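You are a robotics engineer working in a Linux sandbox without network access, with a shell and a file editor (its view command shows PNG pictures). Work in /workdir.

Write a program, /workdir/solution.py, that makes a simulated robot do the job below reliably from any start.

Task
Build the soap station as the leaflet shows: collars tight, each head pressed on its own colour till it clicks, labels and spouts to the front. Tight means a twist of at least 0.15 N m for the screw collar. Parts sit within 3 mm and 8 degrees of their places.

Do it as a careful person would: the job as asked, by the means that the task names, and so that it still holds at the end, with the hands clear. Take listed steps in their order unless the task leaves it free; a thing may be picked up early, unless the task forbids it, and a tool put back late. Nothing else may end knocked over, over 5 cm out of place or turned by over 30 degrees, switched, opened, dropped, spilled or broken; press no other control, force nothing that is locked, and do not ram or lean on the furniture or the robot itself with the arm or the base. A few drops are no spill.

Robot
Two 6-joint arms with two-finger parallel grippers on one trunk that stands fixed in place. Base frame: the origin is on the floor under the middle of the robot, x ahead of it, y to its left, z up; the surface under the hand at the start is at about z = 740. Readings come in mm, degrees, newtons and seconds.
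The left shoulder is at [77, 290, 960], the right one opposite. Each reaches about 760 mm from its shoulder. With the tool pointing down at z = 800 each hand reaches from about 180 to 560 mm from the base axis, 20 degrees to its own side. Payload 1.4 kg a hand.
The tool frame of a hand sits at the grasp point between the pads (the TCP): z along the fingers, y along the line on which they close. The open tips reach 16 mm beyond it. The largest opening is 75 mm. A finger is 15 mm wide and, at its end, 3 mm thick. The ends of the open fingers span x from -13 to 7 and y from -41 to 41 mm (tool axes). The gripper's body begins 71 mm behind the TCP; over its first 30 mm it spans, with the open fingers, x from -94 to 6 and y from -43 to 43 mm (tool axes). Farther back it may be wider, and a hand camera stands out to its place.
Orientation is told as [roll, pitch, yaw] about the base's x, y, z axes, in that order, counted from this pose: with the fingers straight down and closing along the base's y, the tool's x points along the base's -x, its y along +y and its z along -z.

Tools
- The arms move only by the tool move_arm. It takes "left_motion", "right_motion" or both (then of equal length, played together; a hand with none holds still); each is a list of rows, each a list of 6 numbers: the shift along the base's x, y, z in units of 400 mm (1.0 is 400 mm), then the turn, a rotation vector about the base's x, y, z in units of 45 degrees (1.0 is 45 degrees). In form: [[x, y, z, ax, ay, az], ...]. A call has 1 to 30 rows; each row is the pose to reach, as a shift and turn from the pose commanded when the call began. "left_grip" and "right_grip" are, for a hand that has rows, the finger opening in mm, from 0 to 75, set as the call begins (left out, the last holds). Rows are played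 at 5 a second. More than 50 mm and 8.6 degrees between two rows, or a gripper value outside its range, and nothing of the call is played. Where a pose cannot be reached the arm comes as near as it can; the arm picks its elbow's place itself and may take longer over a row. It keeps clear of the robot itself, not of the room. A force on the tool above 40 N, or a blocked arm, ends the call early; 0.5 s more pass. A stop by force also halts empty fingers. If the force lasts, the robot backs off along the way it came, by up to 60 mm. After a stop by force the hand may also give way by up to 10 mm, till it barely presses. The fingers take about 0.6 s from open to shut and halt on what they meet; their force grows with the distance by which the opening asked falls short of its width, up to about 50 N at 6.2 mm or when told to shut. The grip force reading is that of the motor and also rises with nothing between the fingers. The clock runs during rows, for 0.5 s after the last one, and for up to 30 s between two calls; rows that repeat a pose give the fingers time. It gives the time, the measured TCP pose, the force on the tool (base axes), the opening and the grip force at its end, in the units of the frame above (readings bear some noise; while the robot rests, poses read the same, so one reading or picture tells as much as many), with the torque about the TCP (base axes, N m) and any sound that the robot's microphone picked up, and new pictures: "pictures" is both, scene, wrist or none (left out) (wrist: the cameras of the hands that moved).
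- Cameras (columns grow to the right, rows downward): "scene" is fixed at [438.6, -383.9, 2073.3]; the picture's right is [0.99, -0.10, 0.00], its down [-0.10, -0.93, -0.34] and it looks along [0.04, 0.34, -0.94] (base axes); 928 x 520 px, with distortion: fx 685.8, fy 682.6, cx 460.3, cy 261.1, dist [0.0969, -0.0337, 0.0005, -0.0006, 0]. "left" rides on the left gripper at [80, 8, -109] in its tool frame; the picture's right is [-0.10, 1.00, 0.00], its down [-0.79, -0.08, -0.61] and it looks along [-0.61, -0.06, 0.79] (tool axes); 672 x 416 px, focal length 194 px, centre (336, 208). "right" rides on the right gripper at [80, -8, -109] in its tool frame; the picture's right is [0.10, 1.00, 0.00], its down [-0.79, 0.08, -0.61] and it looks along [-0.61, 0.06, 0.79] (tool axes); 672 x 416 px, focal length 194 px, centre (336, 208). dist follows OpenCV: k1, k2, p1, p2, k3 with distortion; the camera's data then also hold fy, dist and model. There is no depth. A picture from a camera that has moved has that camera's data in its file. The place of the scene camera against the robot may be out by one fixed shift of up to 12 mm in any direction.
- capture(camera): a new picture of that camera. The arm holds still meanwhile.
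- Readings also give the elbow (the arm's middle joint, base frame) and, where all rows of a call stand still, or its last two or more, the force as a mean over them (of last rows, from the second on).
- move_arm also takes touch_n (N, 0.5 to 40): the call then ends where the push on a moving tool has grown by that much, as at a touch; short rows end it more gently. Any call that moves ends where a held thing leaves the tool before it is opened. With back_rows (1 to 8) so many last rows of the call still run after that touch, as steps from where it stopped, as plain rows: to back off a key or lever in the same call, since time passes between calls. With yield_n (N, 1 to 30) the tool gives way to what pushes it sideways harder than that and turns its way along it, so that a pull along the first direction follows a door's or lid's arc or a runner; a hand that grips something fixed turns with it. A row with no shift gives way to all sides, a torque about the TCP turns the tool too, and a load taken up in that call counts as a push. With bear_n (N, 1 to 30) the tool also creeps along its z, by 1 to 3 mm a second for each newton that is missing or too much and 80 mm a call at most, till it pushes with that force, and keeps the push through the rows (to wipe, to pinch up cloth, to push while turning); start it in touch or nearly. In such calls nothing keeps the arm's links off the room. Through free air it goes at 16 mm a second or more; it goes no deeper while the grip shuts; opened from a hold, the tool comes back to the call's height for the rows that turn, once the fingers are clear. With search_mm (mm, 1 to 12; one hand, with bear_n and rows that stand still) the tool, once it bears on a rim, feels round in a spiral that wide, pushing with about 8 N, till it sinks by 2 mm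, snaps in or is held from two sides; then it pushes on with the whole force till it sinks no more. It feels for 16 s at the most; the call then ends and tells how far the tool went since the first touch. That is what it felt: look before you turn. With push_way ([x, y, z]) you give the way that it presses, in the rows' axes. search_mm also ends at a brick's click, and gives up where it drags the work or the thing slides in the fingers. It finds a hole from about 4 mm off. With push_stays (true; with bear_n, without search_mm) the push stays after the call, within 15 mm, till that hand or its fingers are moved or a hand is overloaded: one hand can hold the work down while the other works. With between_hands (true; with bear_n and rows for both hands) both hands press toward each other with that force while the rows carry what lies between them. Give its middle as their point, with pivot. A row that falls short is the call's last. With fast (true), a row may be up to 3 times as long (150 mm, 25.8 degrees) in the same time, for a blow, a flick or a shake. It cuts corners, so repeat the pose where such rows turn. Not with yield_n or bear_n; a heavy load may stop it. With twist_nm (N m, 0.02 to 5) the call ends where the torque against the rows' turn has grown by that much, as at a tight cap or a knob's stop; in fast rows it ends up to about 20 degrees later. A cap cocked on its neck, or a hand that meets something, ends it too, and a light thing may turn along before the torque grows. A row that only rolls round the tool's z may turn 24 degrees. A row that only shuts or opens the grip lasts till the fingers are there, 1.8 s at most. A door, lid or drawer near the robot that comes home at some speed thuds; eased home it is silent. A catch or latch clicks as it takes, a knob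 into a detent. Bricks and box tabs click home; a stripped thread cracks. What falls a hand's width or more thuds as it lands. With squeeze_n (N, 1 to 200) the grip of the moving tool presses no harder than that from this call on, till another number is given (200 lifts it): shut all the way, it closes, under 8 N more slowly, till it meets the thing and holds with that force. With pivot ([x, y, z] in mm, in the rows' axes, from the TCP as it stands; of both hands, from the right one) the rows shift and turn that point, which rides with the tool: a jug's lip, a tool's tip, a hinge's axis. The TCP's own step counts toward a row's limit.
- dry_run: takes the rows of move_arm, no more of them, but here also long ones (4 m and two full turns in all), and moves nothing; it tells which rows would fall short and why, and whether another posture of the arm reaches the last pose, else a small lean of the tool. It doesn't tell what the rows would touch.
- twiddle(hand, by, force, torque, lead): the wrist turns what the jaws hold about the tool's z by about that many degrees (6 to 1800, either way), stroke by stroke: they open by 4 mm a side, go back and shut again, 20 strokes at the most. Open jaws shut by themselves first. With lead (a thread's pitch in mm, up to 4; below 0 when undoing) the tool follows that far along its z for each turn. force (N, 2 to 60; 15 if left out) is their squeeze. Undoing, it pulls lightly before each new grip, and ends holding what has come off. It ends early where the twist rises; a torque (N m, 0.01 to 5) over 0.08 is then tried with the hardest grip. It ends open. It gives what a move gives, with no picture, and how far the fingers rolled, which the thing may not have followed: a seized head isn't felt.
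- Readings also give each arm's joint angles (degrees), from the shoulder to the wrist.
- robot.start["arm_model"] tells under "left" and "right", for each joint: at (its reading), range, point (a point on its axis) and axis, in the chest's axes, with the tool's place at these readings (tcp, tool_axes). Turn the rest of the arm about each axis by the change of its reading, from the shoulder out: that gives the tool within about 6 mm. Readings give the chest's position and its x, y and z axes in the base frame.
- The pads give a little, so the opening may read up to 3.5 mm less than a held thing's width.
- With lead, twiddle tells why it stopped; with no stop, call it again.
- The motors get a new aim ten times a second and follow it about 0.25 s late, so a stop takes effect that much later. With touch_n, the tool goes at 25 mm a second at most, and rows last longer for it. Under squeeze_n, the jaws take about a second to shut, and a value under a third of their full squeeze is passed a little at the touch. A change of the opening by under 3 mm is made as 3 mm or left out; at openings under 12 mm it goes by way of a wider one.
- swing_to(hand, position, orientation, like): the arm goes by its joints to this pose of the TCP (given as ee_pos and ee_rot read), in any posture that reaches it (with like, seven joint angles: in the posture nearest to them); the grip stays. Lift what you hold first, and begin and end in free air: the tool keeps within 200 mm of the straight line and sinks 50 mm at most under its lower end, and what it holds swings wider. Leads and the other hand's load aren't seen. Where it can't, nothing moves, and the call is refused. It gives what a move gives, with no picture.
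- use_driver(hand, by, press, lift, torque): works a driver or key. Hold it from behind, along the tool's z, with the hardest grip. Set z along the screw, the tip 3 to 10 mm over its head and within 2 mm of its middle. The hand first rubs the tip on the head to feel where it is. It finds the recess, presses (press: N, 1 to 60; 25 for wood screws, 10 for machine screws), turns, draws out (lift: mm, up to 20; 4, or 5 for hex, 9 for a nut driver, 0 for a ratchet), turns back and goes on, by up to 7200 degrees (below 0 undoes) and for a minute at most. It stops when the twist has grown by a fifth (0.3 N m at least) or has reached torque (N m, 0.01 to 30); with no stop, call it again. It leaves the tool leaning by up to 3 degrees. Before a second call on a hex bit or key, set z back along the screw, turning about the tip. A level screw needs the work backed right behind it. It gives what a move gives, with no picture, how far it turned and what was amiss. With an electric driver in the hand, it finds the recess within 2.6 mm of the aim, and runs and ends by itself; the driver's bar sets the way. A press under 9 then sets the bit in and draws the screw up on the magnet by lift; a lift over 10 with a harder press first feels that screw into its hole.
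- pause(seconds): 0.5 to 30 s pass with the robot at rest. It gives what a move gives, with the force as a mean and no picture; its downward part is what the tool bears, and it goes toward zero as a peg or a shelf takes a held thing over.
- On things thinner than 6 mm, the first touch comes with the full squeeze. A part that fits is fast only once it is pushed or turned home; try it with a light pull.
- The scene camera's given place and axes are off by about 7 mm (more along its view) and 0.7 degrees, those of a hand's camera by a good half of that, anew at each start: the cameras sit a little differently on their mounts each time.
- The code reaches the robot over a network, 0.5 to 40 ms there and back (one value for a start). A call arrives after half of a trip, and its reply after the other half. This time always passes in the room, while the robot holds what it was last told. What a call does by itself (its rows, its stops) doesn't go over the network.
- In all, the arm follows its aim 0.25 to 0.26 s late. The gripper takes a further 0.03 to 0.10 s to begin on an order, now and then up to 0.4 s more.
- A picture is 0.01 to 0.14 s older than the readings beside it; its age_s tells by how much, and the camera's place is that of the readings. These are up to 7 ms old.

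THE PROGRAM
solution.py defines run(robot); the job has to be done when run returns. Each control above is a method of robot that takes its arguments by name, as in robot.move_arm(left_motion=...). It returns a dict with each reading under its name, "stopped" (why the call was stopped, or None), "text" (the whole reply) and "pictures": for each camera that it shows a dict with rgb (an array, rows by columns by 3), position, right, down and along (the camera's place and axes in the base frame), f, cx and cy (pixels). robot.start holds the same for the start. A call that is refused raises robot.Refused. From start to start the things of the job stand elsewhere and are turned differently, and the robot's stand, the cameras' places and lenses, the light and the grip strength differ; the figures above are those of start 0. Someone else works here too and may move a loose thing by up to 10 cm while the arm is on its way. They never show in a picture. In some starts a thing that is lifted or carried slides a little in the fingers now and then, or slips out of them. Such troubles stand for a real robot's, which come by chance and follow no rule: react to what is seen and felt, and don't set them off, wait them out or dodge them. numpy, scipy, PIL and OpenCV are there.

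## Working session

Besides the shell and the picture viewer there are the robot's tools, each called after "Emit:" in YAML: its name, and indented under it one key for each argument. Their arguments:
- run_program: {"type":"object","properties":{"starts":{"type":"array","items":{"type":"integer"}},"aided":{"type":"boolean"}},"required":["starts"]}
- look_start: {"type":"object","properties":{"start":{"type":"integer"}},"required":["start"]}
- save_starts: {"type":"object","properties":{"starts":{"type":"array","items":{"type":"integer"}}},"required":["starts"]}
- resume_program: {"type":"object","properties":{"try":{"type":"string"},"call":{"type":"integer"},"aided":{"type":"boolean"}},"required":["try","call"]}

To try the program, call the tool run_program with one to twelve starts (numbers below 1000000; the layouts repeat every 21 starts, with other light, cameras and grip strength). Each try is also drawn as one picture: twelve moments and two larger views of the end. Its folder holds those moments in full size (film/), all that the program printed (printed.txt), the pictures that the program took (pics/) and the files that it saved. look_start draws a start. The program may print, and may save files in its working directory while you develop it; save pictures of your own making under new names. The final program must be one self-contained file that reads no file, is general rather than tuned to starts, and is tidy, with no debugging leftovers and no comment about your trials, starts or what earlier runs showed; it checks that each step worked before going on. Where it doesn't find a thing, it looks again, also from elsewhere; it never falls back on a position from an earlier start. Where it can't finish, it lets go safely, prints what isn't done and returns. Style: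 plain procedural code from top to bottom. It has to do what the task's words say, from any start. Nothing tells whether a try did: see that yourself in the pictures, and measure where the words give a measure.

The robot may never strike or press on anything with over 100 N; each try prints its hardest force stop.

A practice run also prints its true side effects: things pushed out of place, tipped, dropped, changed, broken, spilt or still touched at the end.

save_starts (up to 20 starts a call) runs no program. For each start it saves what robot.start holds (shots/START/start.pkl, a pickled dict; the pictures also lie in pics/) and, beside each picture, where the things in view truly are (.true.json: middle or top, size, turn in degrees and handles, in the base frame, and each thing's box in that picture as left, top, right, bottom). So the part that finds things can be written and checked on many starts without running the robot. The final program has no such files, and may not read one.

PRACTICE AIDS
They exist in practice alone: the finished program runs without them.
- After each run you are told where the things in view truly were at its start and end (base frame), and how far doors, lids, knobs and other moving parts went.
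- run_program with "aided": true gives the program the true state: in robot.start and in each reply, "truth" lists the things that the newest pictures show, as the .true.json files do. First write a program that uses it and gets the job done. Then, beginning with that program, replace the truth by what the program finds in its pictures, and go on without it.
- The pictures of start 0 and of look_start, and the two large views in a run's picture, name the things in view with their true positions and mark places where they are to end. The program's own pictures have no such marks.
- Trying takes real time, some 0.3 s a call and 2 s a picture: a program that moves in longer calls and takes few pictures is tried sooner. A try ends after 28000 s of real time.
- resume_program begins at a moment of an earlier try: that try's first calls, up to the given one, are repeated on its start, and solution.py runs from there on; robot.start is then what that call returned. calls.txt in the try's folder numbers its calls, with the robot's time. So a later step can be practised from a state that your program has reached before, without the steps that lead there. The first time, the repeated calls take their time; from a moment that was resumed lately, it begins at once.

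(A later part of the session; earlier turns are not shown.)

View /workdir/runs/045_start234/film.png

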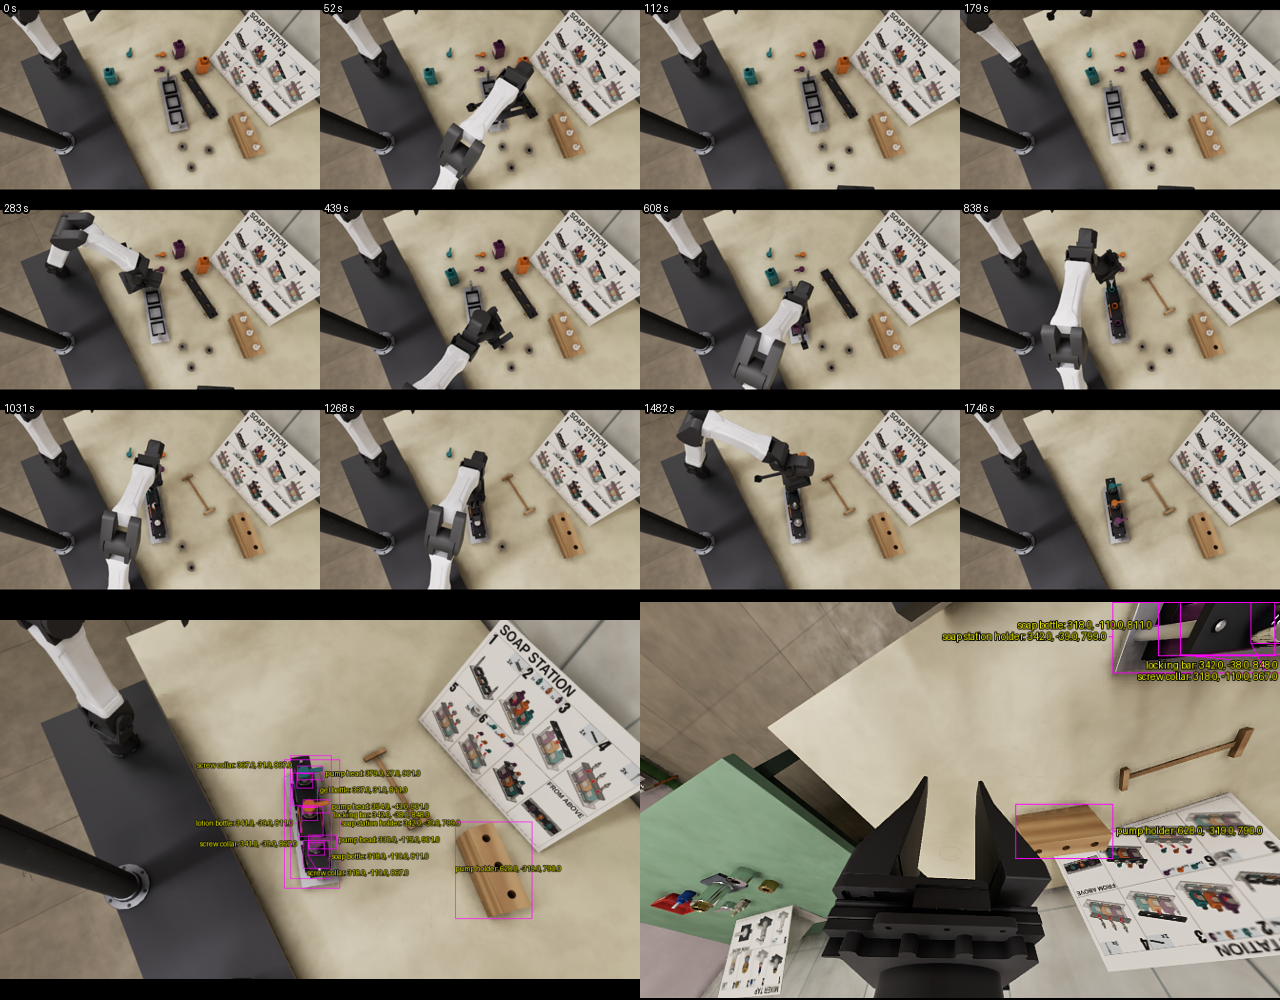

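```bash
cd /workdir; ls; wc -l src/*.py
```

```text
build.py
dev
pics
runs
shots
solution.py
src
start0
tmp
  190 src/10_poses.py
  197 src/20_shapes.py
  266 src/30_fit.py
  208 src/40_find.py
  316 src/50_motion.py
  146 src/55_survey.py
  205 src/60_plan.py
  506 src/70_job.py
 2034 total
```

```bash
cd /workdir; cat src/70_job.py
```

```text
# ---------------------------------------------------------------- taking and putting

SQUEEZE = dict(bottle=25, bar=50, insert=30, collar=35, head=50)
SEATS = dict(bottle=FLOOR, bar=BAR_SEAT, insert=FLOOR + NECK_TOP, collar=118.0, head=152.0)
LOWEST = dict(bottle=-1, bar=3, insert=-1, collar=8, head=0)           # how far a part is lowered, above its seat
FAR_ENOUGH = dict(bottle=8, bar=14, insert=12, collar=22, head=5)      # held back above this, it has not gone in
LOOSE = dict(collar=6.0, head=2.0)                                     # how high it rests until it is fastened


def lost(thing):
    """Forget where a thing is, with all that sits on it, and give the trouble to raise."""
    set_pose(THINGS[thing['base'] or thing['name']], None)
    return Trouble(f"the {thing['name']} is no longer where it was")


def take_stock(view, point):
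    """Make sure that the loose things near a point have not been moved."""
    for thing in THINGS.values():
        if (thing['kind'] in ('block', *LIFT) and thing['base'] is None and thing['hand'] is None
                and math.dist(thing['pose'][:2, 3], point[:2]) < thing['size'] + 130):
            result = fit_things(view, group(thing), thing['pose'], on_table(thing['pose'], 4, 4), slide=9, sway=(0.3, 1.5))
            if result['length'] > 40 and result['share'] < 0.25 and looks_bare(view, thing):
                raise lost(thing)


def check_label(view, thing):
    """Make sure that a view agrees with where a bottle's label is taken to be."""
    votes = front_votes(thing, view)
    if votes[0] < votes.max() - 0.5:
        thing.update(base=None, seat=None, seen=True, votes=0)
        make_sure_of_front(thing, [view])
        raise Trouble(f"the label of the {thing['name']} is on another side")


def see_loose(view, thing, pose, doubt, slide=0):
    """Correct the pose of a thing that is to be taken. Gives the pose and the doubt that is left.

    Close up, without a slide, it may show too poorly for that and yet be there.
    """
    base = THINGS[thing['base'] or thing['name']]
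    members = [(other, inverse(thing['seat']) @ seat) for other, seat in group(base)] if thing['base'] else group(base)
    result = fit_things(view, members, pose, doubt, slide=slide)
    if result['share'] < 0.25 and result['length'] > 40:
        result = fit_things(view, members, pose, doubt, slide=21, sway=(0.7, 4))
    if result['share'] > 0.25 and apart(result['pose'], thing['pose']) < 20:
        return result['pose'], result['doubt']
    if slide or looks_bare(view, thing):
        raise lost(thing)
    return pose, doubt


def see_held(view, slack=1):
    """Correct the grasp by a picture: the thing may have sunk or swung between the fingers, a big one also shifted.

    Gives how far it has sunk.
    """
    arm, thing = ARMS[view['hand']], THINGS[view['held']]
    pose = camera(view) @ inverse(arm['grasp'] @ arm['mount'])
    pads = arm['grasp'] @ shift(z=8)
    swing = (6, 4, 8) if thing['kind'] == 'bar' else (0.5, 3, 0.5)
    doubt = (spread((*swing, 0.8, 0.4, 0.8), pads) + spread((0, 0, 3, 0, 0, 4), shift(*pads[:3, 3]))
             + spread((0, 0, 0, slack, 0, slack), pads) * (thing['size'] > 110))
    result = fit_thing(view, thing, doubt, pose, sway=(0, 0), slide=9)
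    if result['share'] < 0.42 and result['length'] > 40 and thing['size'] > 60:
        others = [fit_thing(view, thing, doubt, raised(pose @ pads @ turn('y', swung) @ inverse(pads), -sunk), sway=(0, 0), slide=9)
                  for sunk, swung in itertools.product((0, 10, 20, 30), (0, -10, 10, -22, 22))]
        best = max(others, key=lambda other: other['share'] * (other['length'] > 30))
        result = best if best['share'] > max(0.36, result['share'] + 0.1) else result
    if result['share'] < 0.3:
        return 0
    view['grasp'] = arm['grasp'] = inverse(arm['mount'] @ result['in_camera'])
    return ((pose - result['pose']) @ pads)[2, 3]


def holds(hand):
    return JOB['reply'][hand + '_opening'] > 6


def shut(hand, thing, grip, squeeze):
    play(hand, [], grip=0, rest=6, squeeze_n=squeeze)
    if not (holds(hand) and grip['width'] * 0.7 - 3 < JOB['reply'][hand + '_opening'] < grip['width'] + 6):
        play(hand, [], grip=grip['opening'], rest=3)
        raise Trouble(f"the fingers missed the {thing['name']}")


def let_go(hand, rise):
    """Open the fingers and go up."""
    T = tool(hand)
    play(hand, [], grip=min(75, JOB['reply'][hand + '_opening'] + 12), rest=4)
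    ARMS[hand].update(held=None, grasp=None)
    glide(hand, lifted(T, rise))


def take(hand, thing, grip):
    arm, lift = ARMS[hand], LIFT[thing['kind']]
    thing['tried'].append((hand, thing['pose'] @ grip['pose']))
    travel(hand, lifted(thing['pose'] @ grip['pose'], min(lift, 70)), grip['opening'])
    view = look(hand)
    take_stock(view, thing['pose'][:3, 3])
    eye = inverse(thing['pose']) @ camera(view)
    pose, doubt = see_loose(view, thing, thing['pose'], on_table(thing['pose'], 4, 3) + spread((0.3, 0.3, 0.3, 1, 1, 1), eye)
                            + spread((0, 0, 0, 0, 0, 2), inverse(upright(thing['pose'], 0)) @ thing['pose']), slide=12)
    if thing['kind'] == 'bottle':
        check_label(view, thing)
    if thing['kind'] == 'bar' and len(thing['tried']) < 3 and ends_amiss(view, pose) > 13:
        raise lost(thing)
    for attempt in range(3):
        descend(hand, pose @ grip['pose'], 9)
        pose, doubt = see_loose(look(hand), thing, pose, doubt)
        miss = (inverse(pose @ grip['pose']) @ tool(hand))[:3, 3]
        if np.abs(miss).max() < 2.5:
            break
    if np.abs(miss).max() > 6:
        raise Trouble(f"the fingers do not get to the {thing['name']}")
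    shut(hand, thing, grip, SQUEEZE[thing['kind']])
    miss = inverse(pose @ grip['pose']) @ tool(hand)
    arm.update(held=thing['name'], grasp=grip['held'] @ miss @ shift(y=-miss[1, 3]))
    thing.update(hand=hand, seen=False, pose=pose @ grip['pose'] @ inverse(grip['held']))
    glide(hand, lifted(tool(hand), lift))
    if not holds(hand):
        raise dropped(hand)
    if see_held(look(hand), 4 if grip['skew'] else 1) > 12:
        raise Trouble(f"the {thing['name']} has slid down in the fingers")


def lower(hand, T, start, end, run_up=12):
    """Go down towards a pose, from one height above it to another, until something holds the tool back."""
    descend(hand, raised(T, start), run_up)
    for height in np.linspace(start, end, math.ceil((start - end) / 4) + 1)[1:]:
        nudge(hand, raised(T, height))
        lag = -shortfall(hand, raised(T, height))[5]
        if lag > 4.5:
            nudge(hand, raised(T, height + lag - 1))
            return


def wiggle(hand, T):
    """Sway the tool while it bears lightly, for as long as that brings it down towards a pose."""
    before, level = math.inf, -shortfall(hand, T)[5]
    while level < before - 2:
        low = braced(hand, raised(T, max(0, level - 5)), 3)
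        play(hand, [shift(*low[:3, 3]) @ shift(6 * math.cos(a), 6 * math.sin(a)) @ turn('z', 2 * math.sin(1.5 * a))
                    @ shift(*-low[:3, 3]) @ low for a in np.linspace(0, 4 * math.pi, 25)] + [low])
        before, level = level, -shortfall(hand, T)[5]
    nudge(hand, raised(T, level - 1))


def beside(T, ahead, aside):
    """A level shift, ahead and aside as a tool with this pose points."""
    return shift(*moved(turn('z', heading(T @ DOWN)), (ahead, aside, 0)))


def work_in(hand, T):
    """Lower the bar, whose holes have little play. While it is held back, lift it a little and come down again nearby."""
    start, run_up = ENTRY['bar'], 12
    for offset in ((0, 0), (-1.5, 0), (0, 1.5), (0, -1.5), (1.5, 0), (-2, 2), (-2, -2), (2, 2), (2, -2)):
        lower(hand, beside(T, *offset) @ T, start, LOWEST['bar'], run_up)
        if -shortfall(hand, T)[5] < 21:   # it is past the necks
            wiggle(hand, T)
        if -shortfall(hand, T)[5] < 11:
            break
        start, run_up = 3 - shortfall(hand, T)[5], 6


def set_down(hand, pose):
    """Put the held thing down on its way, or back where it came from."""
    thing = THINGS[ARMS[hand]['held']]
    travel(hand, lifted(pose @ ARMS[hand]['grasp'], LIFT[thing['kind']]))
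    see_held(look(hand))
    lower(hand, pose @ ARMS[hand]['grasp'], 10, -6)
    if apart(pose, thing['pose']) > 1:
        thing.update(base=None, seat=None)
    thing.update(hand=None, pose=pose, last=pose)
    let_go(hand, LIFT[thing['kind']])


def see_station(view, station=None, doubt=None):
    """Where the holder lies for this hand in this posture, and the doubt about it. An earlier result may be given."""
    holder = THINGS['holder']
    if station is not None:
        result = fit_things(view, group(holder), station, doubt, sway=(0.2, 1.2))
        if result['share'] > 0.2 or not any(looks_bare(view, thing) for thing, _ in group(holder) if thing['kind'] == 'bottle'):
            return result['pose'], result['doubt']
    for sway, slide in (((0.5, 2.5), 6), ((1.5, 6), 21)):
        result = fit_things(view, group(holder), holder['pose'], spread(np.full(6, 0.01)), sway=sway, slide=slide)
        if result['share'] > 0.25 or result['length'] < 25:
            return result['pose'], result['doubt']
    raise lost(holder)


def see_place(view, station, seat):
    """Where a part is to go: the bottle and what is already on it have some play."""
    stack = [(thing, inverse(seat) @ place) for thing, place in group(THINGS['holder'])[1:]
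             if thing['kind'] != 'bar' and apart(raised(place, seat[2, 3] - place[2, 3]), seat) < 10]
    if not stack:
        return station @ seat
    return fit_things(view, stack[1:] or stack, station @ seat, spread((0.2, 0.2, 0.5, 0.6, 0.6, 0.1)), sway=(0, 0))['pose']


def viewpoints(hand, goal):
    """From where a seat is looked at, as shifts of the held part from its goal; the last is straight above it.

    The bar hides the holder unless it is held aside, and a hand that leans far has to draw back to see it.
    """
    arm = ARMS[hand]
    kind, T = THINGS[arm['held']]['kind'], goal @ arm['grasp']
    if kind == 'bar':
        return [shift(*goal[:3, 1] * aside) @ shift(z=height) for aside, height in ((-40, 42), (40, 42), (0, 35))
                if not aside or leeway(hand, shift(*goal[:3, 1] * aside) @ raised(T, height)) > 2]
    if kind != 'insert':
        return [shift(z=HOVER[kind])]
    points, first = np.vstack([hand_points(hand, 13), load_points(hand)]), shift(z=HOVER[kind])
    for back in range(30, 151, 30):
        farther = shift(*-T[:2, 2] * back, HOVER[kind] + 5)
        if in_sight(hand, first @ T, moved(goal, (0, 0, -12))) or leeway(hand, farther @ T) < 3:
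            break
        first = farther if clearance(moved(farther @ T, points)) > 8 else first
    return [first, shift(z=45)]


def line_up(hand, seat):
    """Bring the held part over its seat by what the camera shows. Gives the pose that it is to have."""
    arm = ARMS[hand]
    kind = THINGS[arm['held']]['kind']
    station, doubt, goal = None, None, THINGS['holder']['pose'] @ seat
    for offset in viewpoints(hand, goal):
        if station is None:
            travel(hand, offset @ goal @ arm['grasp'])
        else:
            glide(hand, raised(goal @ arm['grasp'], HOVER[kind]))
            glide(hand, offset @ goal @ arm['grasp'])
        view = look(hand)
        see_held(view)
        station, doubt = see_station(view, station, doubt)
        goal = station @ seat if kind == 'bar' else see_place(view, station, seat)
    glide(hand, offset @ goal @ arm['grasp'])
    return goal


def note_in_place(thing, seat):
    """Take a part to be in its seat, as yet unchecked and unfastened."""
    thing.update(hand=None, seen=False, fast=thing['kind'] not in LOOSE, clicked=False, turned=0, tried=[])
    set_seat(thing, THINGS['holder'], raised(seat, LOOSE.get(thing['kind'], 0)))


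def put(hand, seat):
    """Lower the held part into or onto its place and let it go. If it is held back, try a little to each side."""
    arm = ARMS[hand]
    thing = THINGS[arm['held']]
    kind = thing['kind']
    for offset in ((0, 0), (2, 0), (-2, 0), (0, 0), (0, 2), (0, -2)):
        goal = line_up(hand, seat)
        if kind == 'bar':
            work_in(hand, goal @ arm['grasp'])
        else:
            goal = beside(goal @ arm['grasp'], *offset) @ goal
            lower(hand, goal @ arm['grasp'], ENTRY[kind], LOWEST[kind])
        see_held(look(hand))
        ends = [(x, 0, 0) for x in ((-122, 122) if kind == 'bar' else (0,))]
        if moved(inverse(goal) @ tool(hand) @ inverse(arm['grasp']), ends)[:, 2].max() < FAR_ENOUGH[kind]:
            note_in_place(thing, seat)
            let_go(hand, 70 if kind == 'bottle' else 50)
            return
        glide(hand, raised(goal @ arm['grasp'], HOVER[kind]))
    raise Trouble(f"the {thing['name']} does not go in")


def see_seated(view, thing, seat):
    """Where a seat is for this hand, and the turn and shift by which the part on it is off; None if that doesn't show."""
    goal = see_station(view)[0] @ seat
    tip = 1 if thing['kind'] in LOOSE else 2
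    result = fit_thing(view, thing, spread((tip, tip, 5, 1, 1, 6)), goal @ inverse(seat) @ thing['seat'], sway=(0, 0), slide=12)
    return goal, untwist(inverse(goal) @ result['pose']) if result['share'] > 0.33 else None


def check(thing, seat):
    """Make sure that a part sits in its place, as far down as it should by now; if not, note where it is."""
    holder, hand, last = THINGS['holder'], min(SIDE, key=lambda hand: apart(tool(hand), thing['pose'])), None
    for view in itertools.chain([look(hand)], views_of(thing['pose'][:3, 3], count=3)):
        error = see_seated(view, thing, seat)[1]
        if error is None:
            continue
        last, room = error, 3 if thing['fast'] else 3 + 3 * LOOSE[thing['kind']]
        if (np.abs(error[:2]).max() < 6 and np.hypot(*error[3:5]) < 3 and -4 < error[5] < room
                and (abs(error[2]) < 5 or not thing['fast'] or thing['kind'] in ('insert', 'collar'))):
            if thing['kind'] == 'bottle':
                check_label(view, thing)
            thing['seen'] = True
            return
    if thing['clicked'] or thing['turned']:
        thing.update(seen=True, fast=False)
    else:
        thing.update(base=None, seat=None, seen=True)
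        set_pose(thing, None if last is None else holder['pose'] @ seat @ twist(last))
    raise Trouble(f"the {thing['name']} does not sit right")


# ---------------------------------------------------------------- fastening

def collar_grip(pose, yaw, lean):
    return shift(*pose[:3, 3]) @ grip_at((0, 0, 0), yaw, lean, 33, 0, 4.5)['pose']


def plan_strokes(thing):
    """The hand, the lean and the first and last yaw for the longest clockwise strokes on a collar."""
    best = None
    for hand, lean in itertools.product(SIDE, (0, 10, 20, 30, 40)):
        yaws = as_polar(hand, thing['pose'])[0] + np.arange(100, -101, -5)
        points = hand_points(hand, 45)
        poses = [collar_grip(raised(thing['pose'], -LOOSE['collar']), yaw, lean) for yaw in yaws]
        fine = [min(leeway(hand, T), leeway(hand, raised(T, 50))) > 6 and clearance(moved(T, points), [thing['name']]) > 3.5
                for T in poses]
        runs, count = ndimage.label(fine)
        for part in (yaws[runs == number + 1] for number in range(count)):
            merit = np.ptp(part) - 1.5 * lean - apart(tool(hand), thing['pose']) / 15
            if np.ptp(part) >= 30 and (best is None or merit > best[0]):
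                best = merit, hand, lean, part[0], part[-1]
    if best is None:
        raise Stuck(f"the {thing['name']} can't be turned")
    return best[1:]


def tighten(thing, seat):
    """Screw a collar down, stroke by stroke, until the twist has risen well above what is asked."""
    def twist_now():
        return JOB['reply'][hand + '_torque'][2]

    hand, lean, first, last = plan_strokes(thing)
    travel(hand, raised(collar_grip(thing['pose'], first, lean), 42), 45)
    goal, error = see_seated(look(hand), thing, seat)
    pose = goal @ shift(*np.clip(thing['seat'][:3, 3] - seat[:3, 3] if error is None else error[3:], (-2, -2, 0), (2, 2, 8)))
    descend(hand, collar_grip(pose, first, lean), 9)
    levels = []
    while thing['turned'] < 1800:
        shut(hand, thing, dict(width=33, opening=45), 50)
        yaw, careful = first, 0
        while yaw > last:
            step = min(4 if careful else 40, yaw - last)
            pose[2, 3] = max(goal[2, 3], pose[2, 3] - step * 3 / 360)
            poses = [raised(collar_grip(pose, yaw - step * share, lean), -3) for share in np.linspace(0, 1, int(step / 8) + 2)[1:]]
            stopped = play(hand, poses, may_stop=True, **({} if careful else dict(twist_nm=0.22)))
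            reached = yaw + wrapped(as_polar(hand, tool(hand))[[0, 3]].sum() - yaw) if stopped else yaw - step
            thing['turned'], yaw = thing['turned'] + max(yaw - reached, 1), reached
            level = np.median(levels) if levels else 0.0
            if careful and twist_now() > level + 0.33:
                nudge(hand, collar_grip(pose, yaw + 6, lean))
                let_go(hand, 50)
                thing.update(seen=False, fast=True)
                set_seat(thing, THINGS['holder'], seat)
                return
            if stopped or twist_now() > level + 0.2:
                careful = 6
            elif not careful:
                levels.append(twist_now())
            careful = max(0, careful - 1)
        play(hand, [], grip=45, rest=4)
        play(hand, [collar_grip(pose, yaw, lean) for yaw in np.linspace(last, first, int((first - last) / 8) + 2)])
    thing.update(base=None, seat=None)
    raise Trouble(f"the {thing['name']} does not get tight")


def push_down(hand, T):
    """Push down from a pose, ever harder, until there is a click. Tells whether there was one.

    A head does not click while it sits askew, so under a hard push it is rocked to and fro.
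    """
    idle, push = JOB['reply'][hand + '_contact_force'][2], 0
    for depth in range(3, 70, 3):
        for rock in (0, 3, 6, 9, 3, -3, -6, -9, -3) if idle + push > 30 else (0,):
            rocked = T @ shift(z=8) @ turn('y', rock) @ shift(z=-8)
            stopped = nudge(hand, braced(hand, raised(rocked, -depth), push), may_stop=True)
            if 'snap' in str(JOB['reply'].get('heard')):
                return True
            if stopped or np.linalg.norm(shortfall(hand, rocked)[3:5]) > 14:
                return False
        push = JOB['reply'][hand + '_contact_force'][2] - idle
        push = push + 2 if push > 4 else 0
    return False


def press(thing, seat):
    """Take hold of a head on its stem, turn its spout to the front and push until it clicks."""
    options = usable(thing, [thing['pose']], 'take')
    if not options:
        raise Stuck(f"the {thing['name']} can't be pressed")
    _, hand, number, _ = options[0]
    grip = GRIPS['head'][number]
    thing['tried'].append((hand, thing['pose'] @ grip['pose']))
    travel(hand, raised(thing['pose'] @ grip['pose'], LIFT['head']), grip['opening'])
    goal, error = see_seated(look(hand), thing, seat)
    if error is None:
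        thing['seen'] = False
        raise Trouble(f"the {thing['name']} does not show on its stem")
    goal = goal @ shift(*error[3:])
    descend(hand, goal @ turn('z', error[2]) @ grip['pose'], 9)
    shut(hand, thing, grip, SQUEEZE['head'])
    T = goal @ grip['pose']
    nudge(hand, T)
    thing['clicked'] = thing['clicked'] or push_down(hand, T)
    glide(hand, raised(T, -3), 6)
    let_go(hand, 50)
    if not thing['clicked']:
        raise Trouble(f"the {thing['name']} does not click")
    thing.update(seen=False, fast=True)
    set_seat(thing, THINGS['holder'], seat)


# ---------------------------------------------------------------- the job

def empty_hands():
    """Put back what a hand still holds, and open fingers that are shut on something that stays."""
    for hand, arm in ARMS.items():
        if arm['held'] and not holds(hand):
            raise dropped(hand)
        if arm['held']:
            set_down(hand, THINGS[arm['held']]['pose'])
        elif arm['shut']:
            let_go(hand, 50)


def back_off():
    """Take empty hands straight up from between the things."""
    for hand, arm in ARMS.items():
        T = tool(hand)
        rises = [rise for rise in (60, 40, 20) if leeway(hand, lifted(T, rise)) > 0 and T[2, 3] + rise < TABLE + 230]
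        if rises and not arm['held'] and not arm['shut']:
            glide(hand, lifted(T, rises[0]), may_stop=True)


def recover(kind, seat):
    """Empty the hands and find what is lost. A part that was let go right over its seat may well have gone in."""
    empty_hands()
    for thing in list(THINGS.values()):
        if (thing['kind'] == kind and thing['base'] is None and not thing['seen']
                and math.dist(thing['last'][:2, 3], (THINGS['holder']['last'] @ seat)[:2, 3]) < 15):
            note_in_place(thing, seat)
        if thing['pose'] is None and thing['base'] is None:
            search(thing)


def bring(kind, colour, seat):
    """Carry the handiest fitting part to a seat on the holder, or first to a better place on the table."""
    holder = THINGS['holder']
    plans = [(plan_carry(thing, holder['pose'] @ seat), thing) for thing in THINGS.values()
             if thing['kind'] == kind and thing['base'] != 'holder' and thing['colour'] in (None, colour)]
    if not any(plan for plan, _ in plans):
        raise Trouble(f'no {kind} for the {colour} pocket can be brought')
    plan, thing = min((item for item in plans if item[0]), key=lambda item: item[0]['cost'] + 8 * ('relay' in item[0]))
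    take(plan['hand'], thing, plan['grip'])
    if 'relay' not in plan:
        put(plan['hand'], inverse(holder['pose']) @ plan['goal'])
        return
    set_down(plan['hand'], plan['goal'])
    if front_in_doubt(thing):
        make_sure_of_front(thing, [look(plan['hand'])])


def fit_part(kind, colour, x):
    """Bring, check and fasten one part, and deal with what goes wrong on the way. Tells whether it is done."""
    seat, troubles = shift(x, 0, SEATS[kind]), 0
    for step in range(14):
        try:
            recover(kind, seat)
            thing = next((thing for thing, place in group(THINGS['holder'])
                          if thing['kind'] == kind and abs(place[0, 3] - x) < 1), None)
            if thing is None:
                bring(kind, colour, seat)
            elif not thing['seen']:
                check(thing, upright(thing['seat'], SEATS[kind]))
            elif not thing['fast']:
                (tighten if kind == 'collar' else press)(thing, upright(thing['seat'], SEATS[kind]))
            else:
                return True
        except Trouble as trouble:
            print(f'Trouble: {trouble}')
            back_off()
            troubles += 1
            if troubles == 4:
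                break
    return False


def assemble():
    """Do the leaflet's steps in their order. Within a step the farthest pocket comes first; one that fails, again at the end."""
    pockets = sorted(zip(COLOURS, (-PITCH, 0, PITCH)),
                     key=lambda pocket: -np.linalg.norm(moved(THINGS['holder']['pose'], (pocket[1], 0, 0))))
    for kind in SEATS:
        left = [('middle', 0)] if kind == 'bar' else pockets
        for attempt in range(2):
            left = [pocket for pocket in left if not fit_part(kind, *pocket)]
        if left:
            raise Stuck(f'the {kind} for the {left[0][0]} pocket could not be fitted')


def run(robot):
    begin(robot)
    try:
        survey()
        assemble()
    except (Trouble, Stuck) as reason:
        print(f'Not done: {reason}, and the steps after it are left')
    for step in (empty_hands, lambda: park('left'), lambda: park('right')):
        try:
            step()
        except Trouble as trouble:
            print(f'Not done: {trouble}')
```

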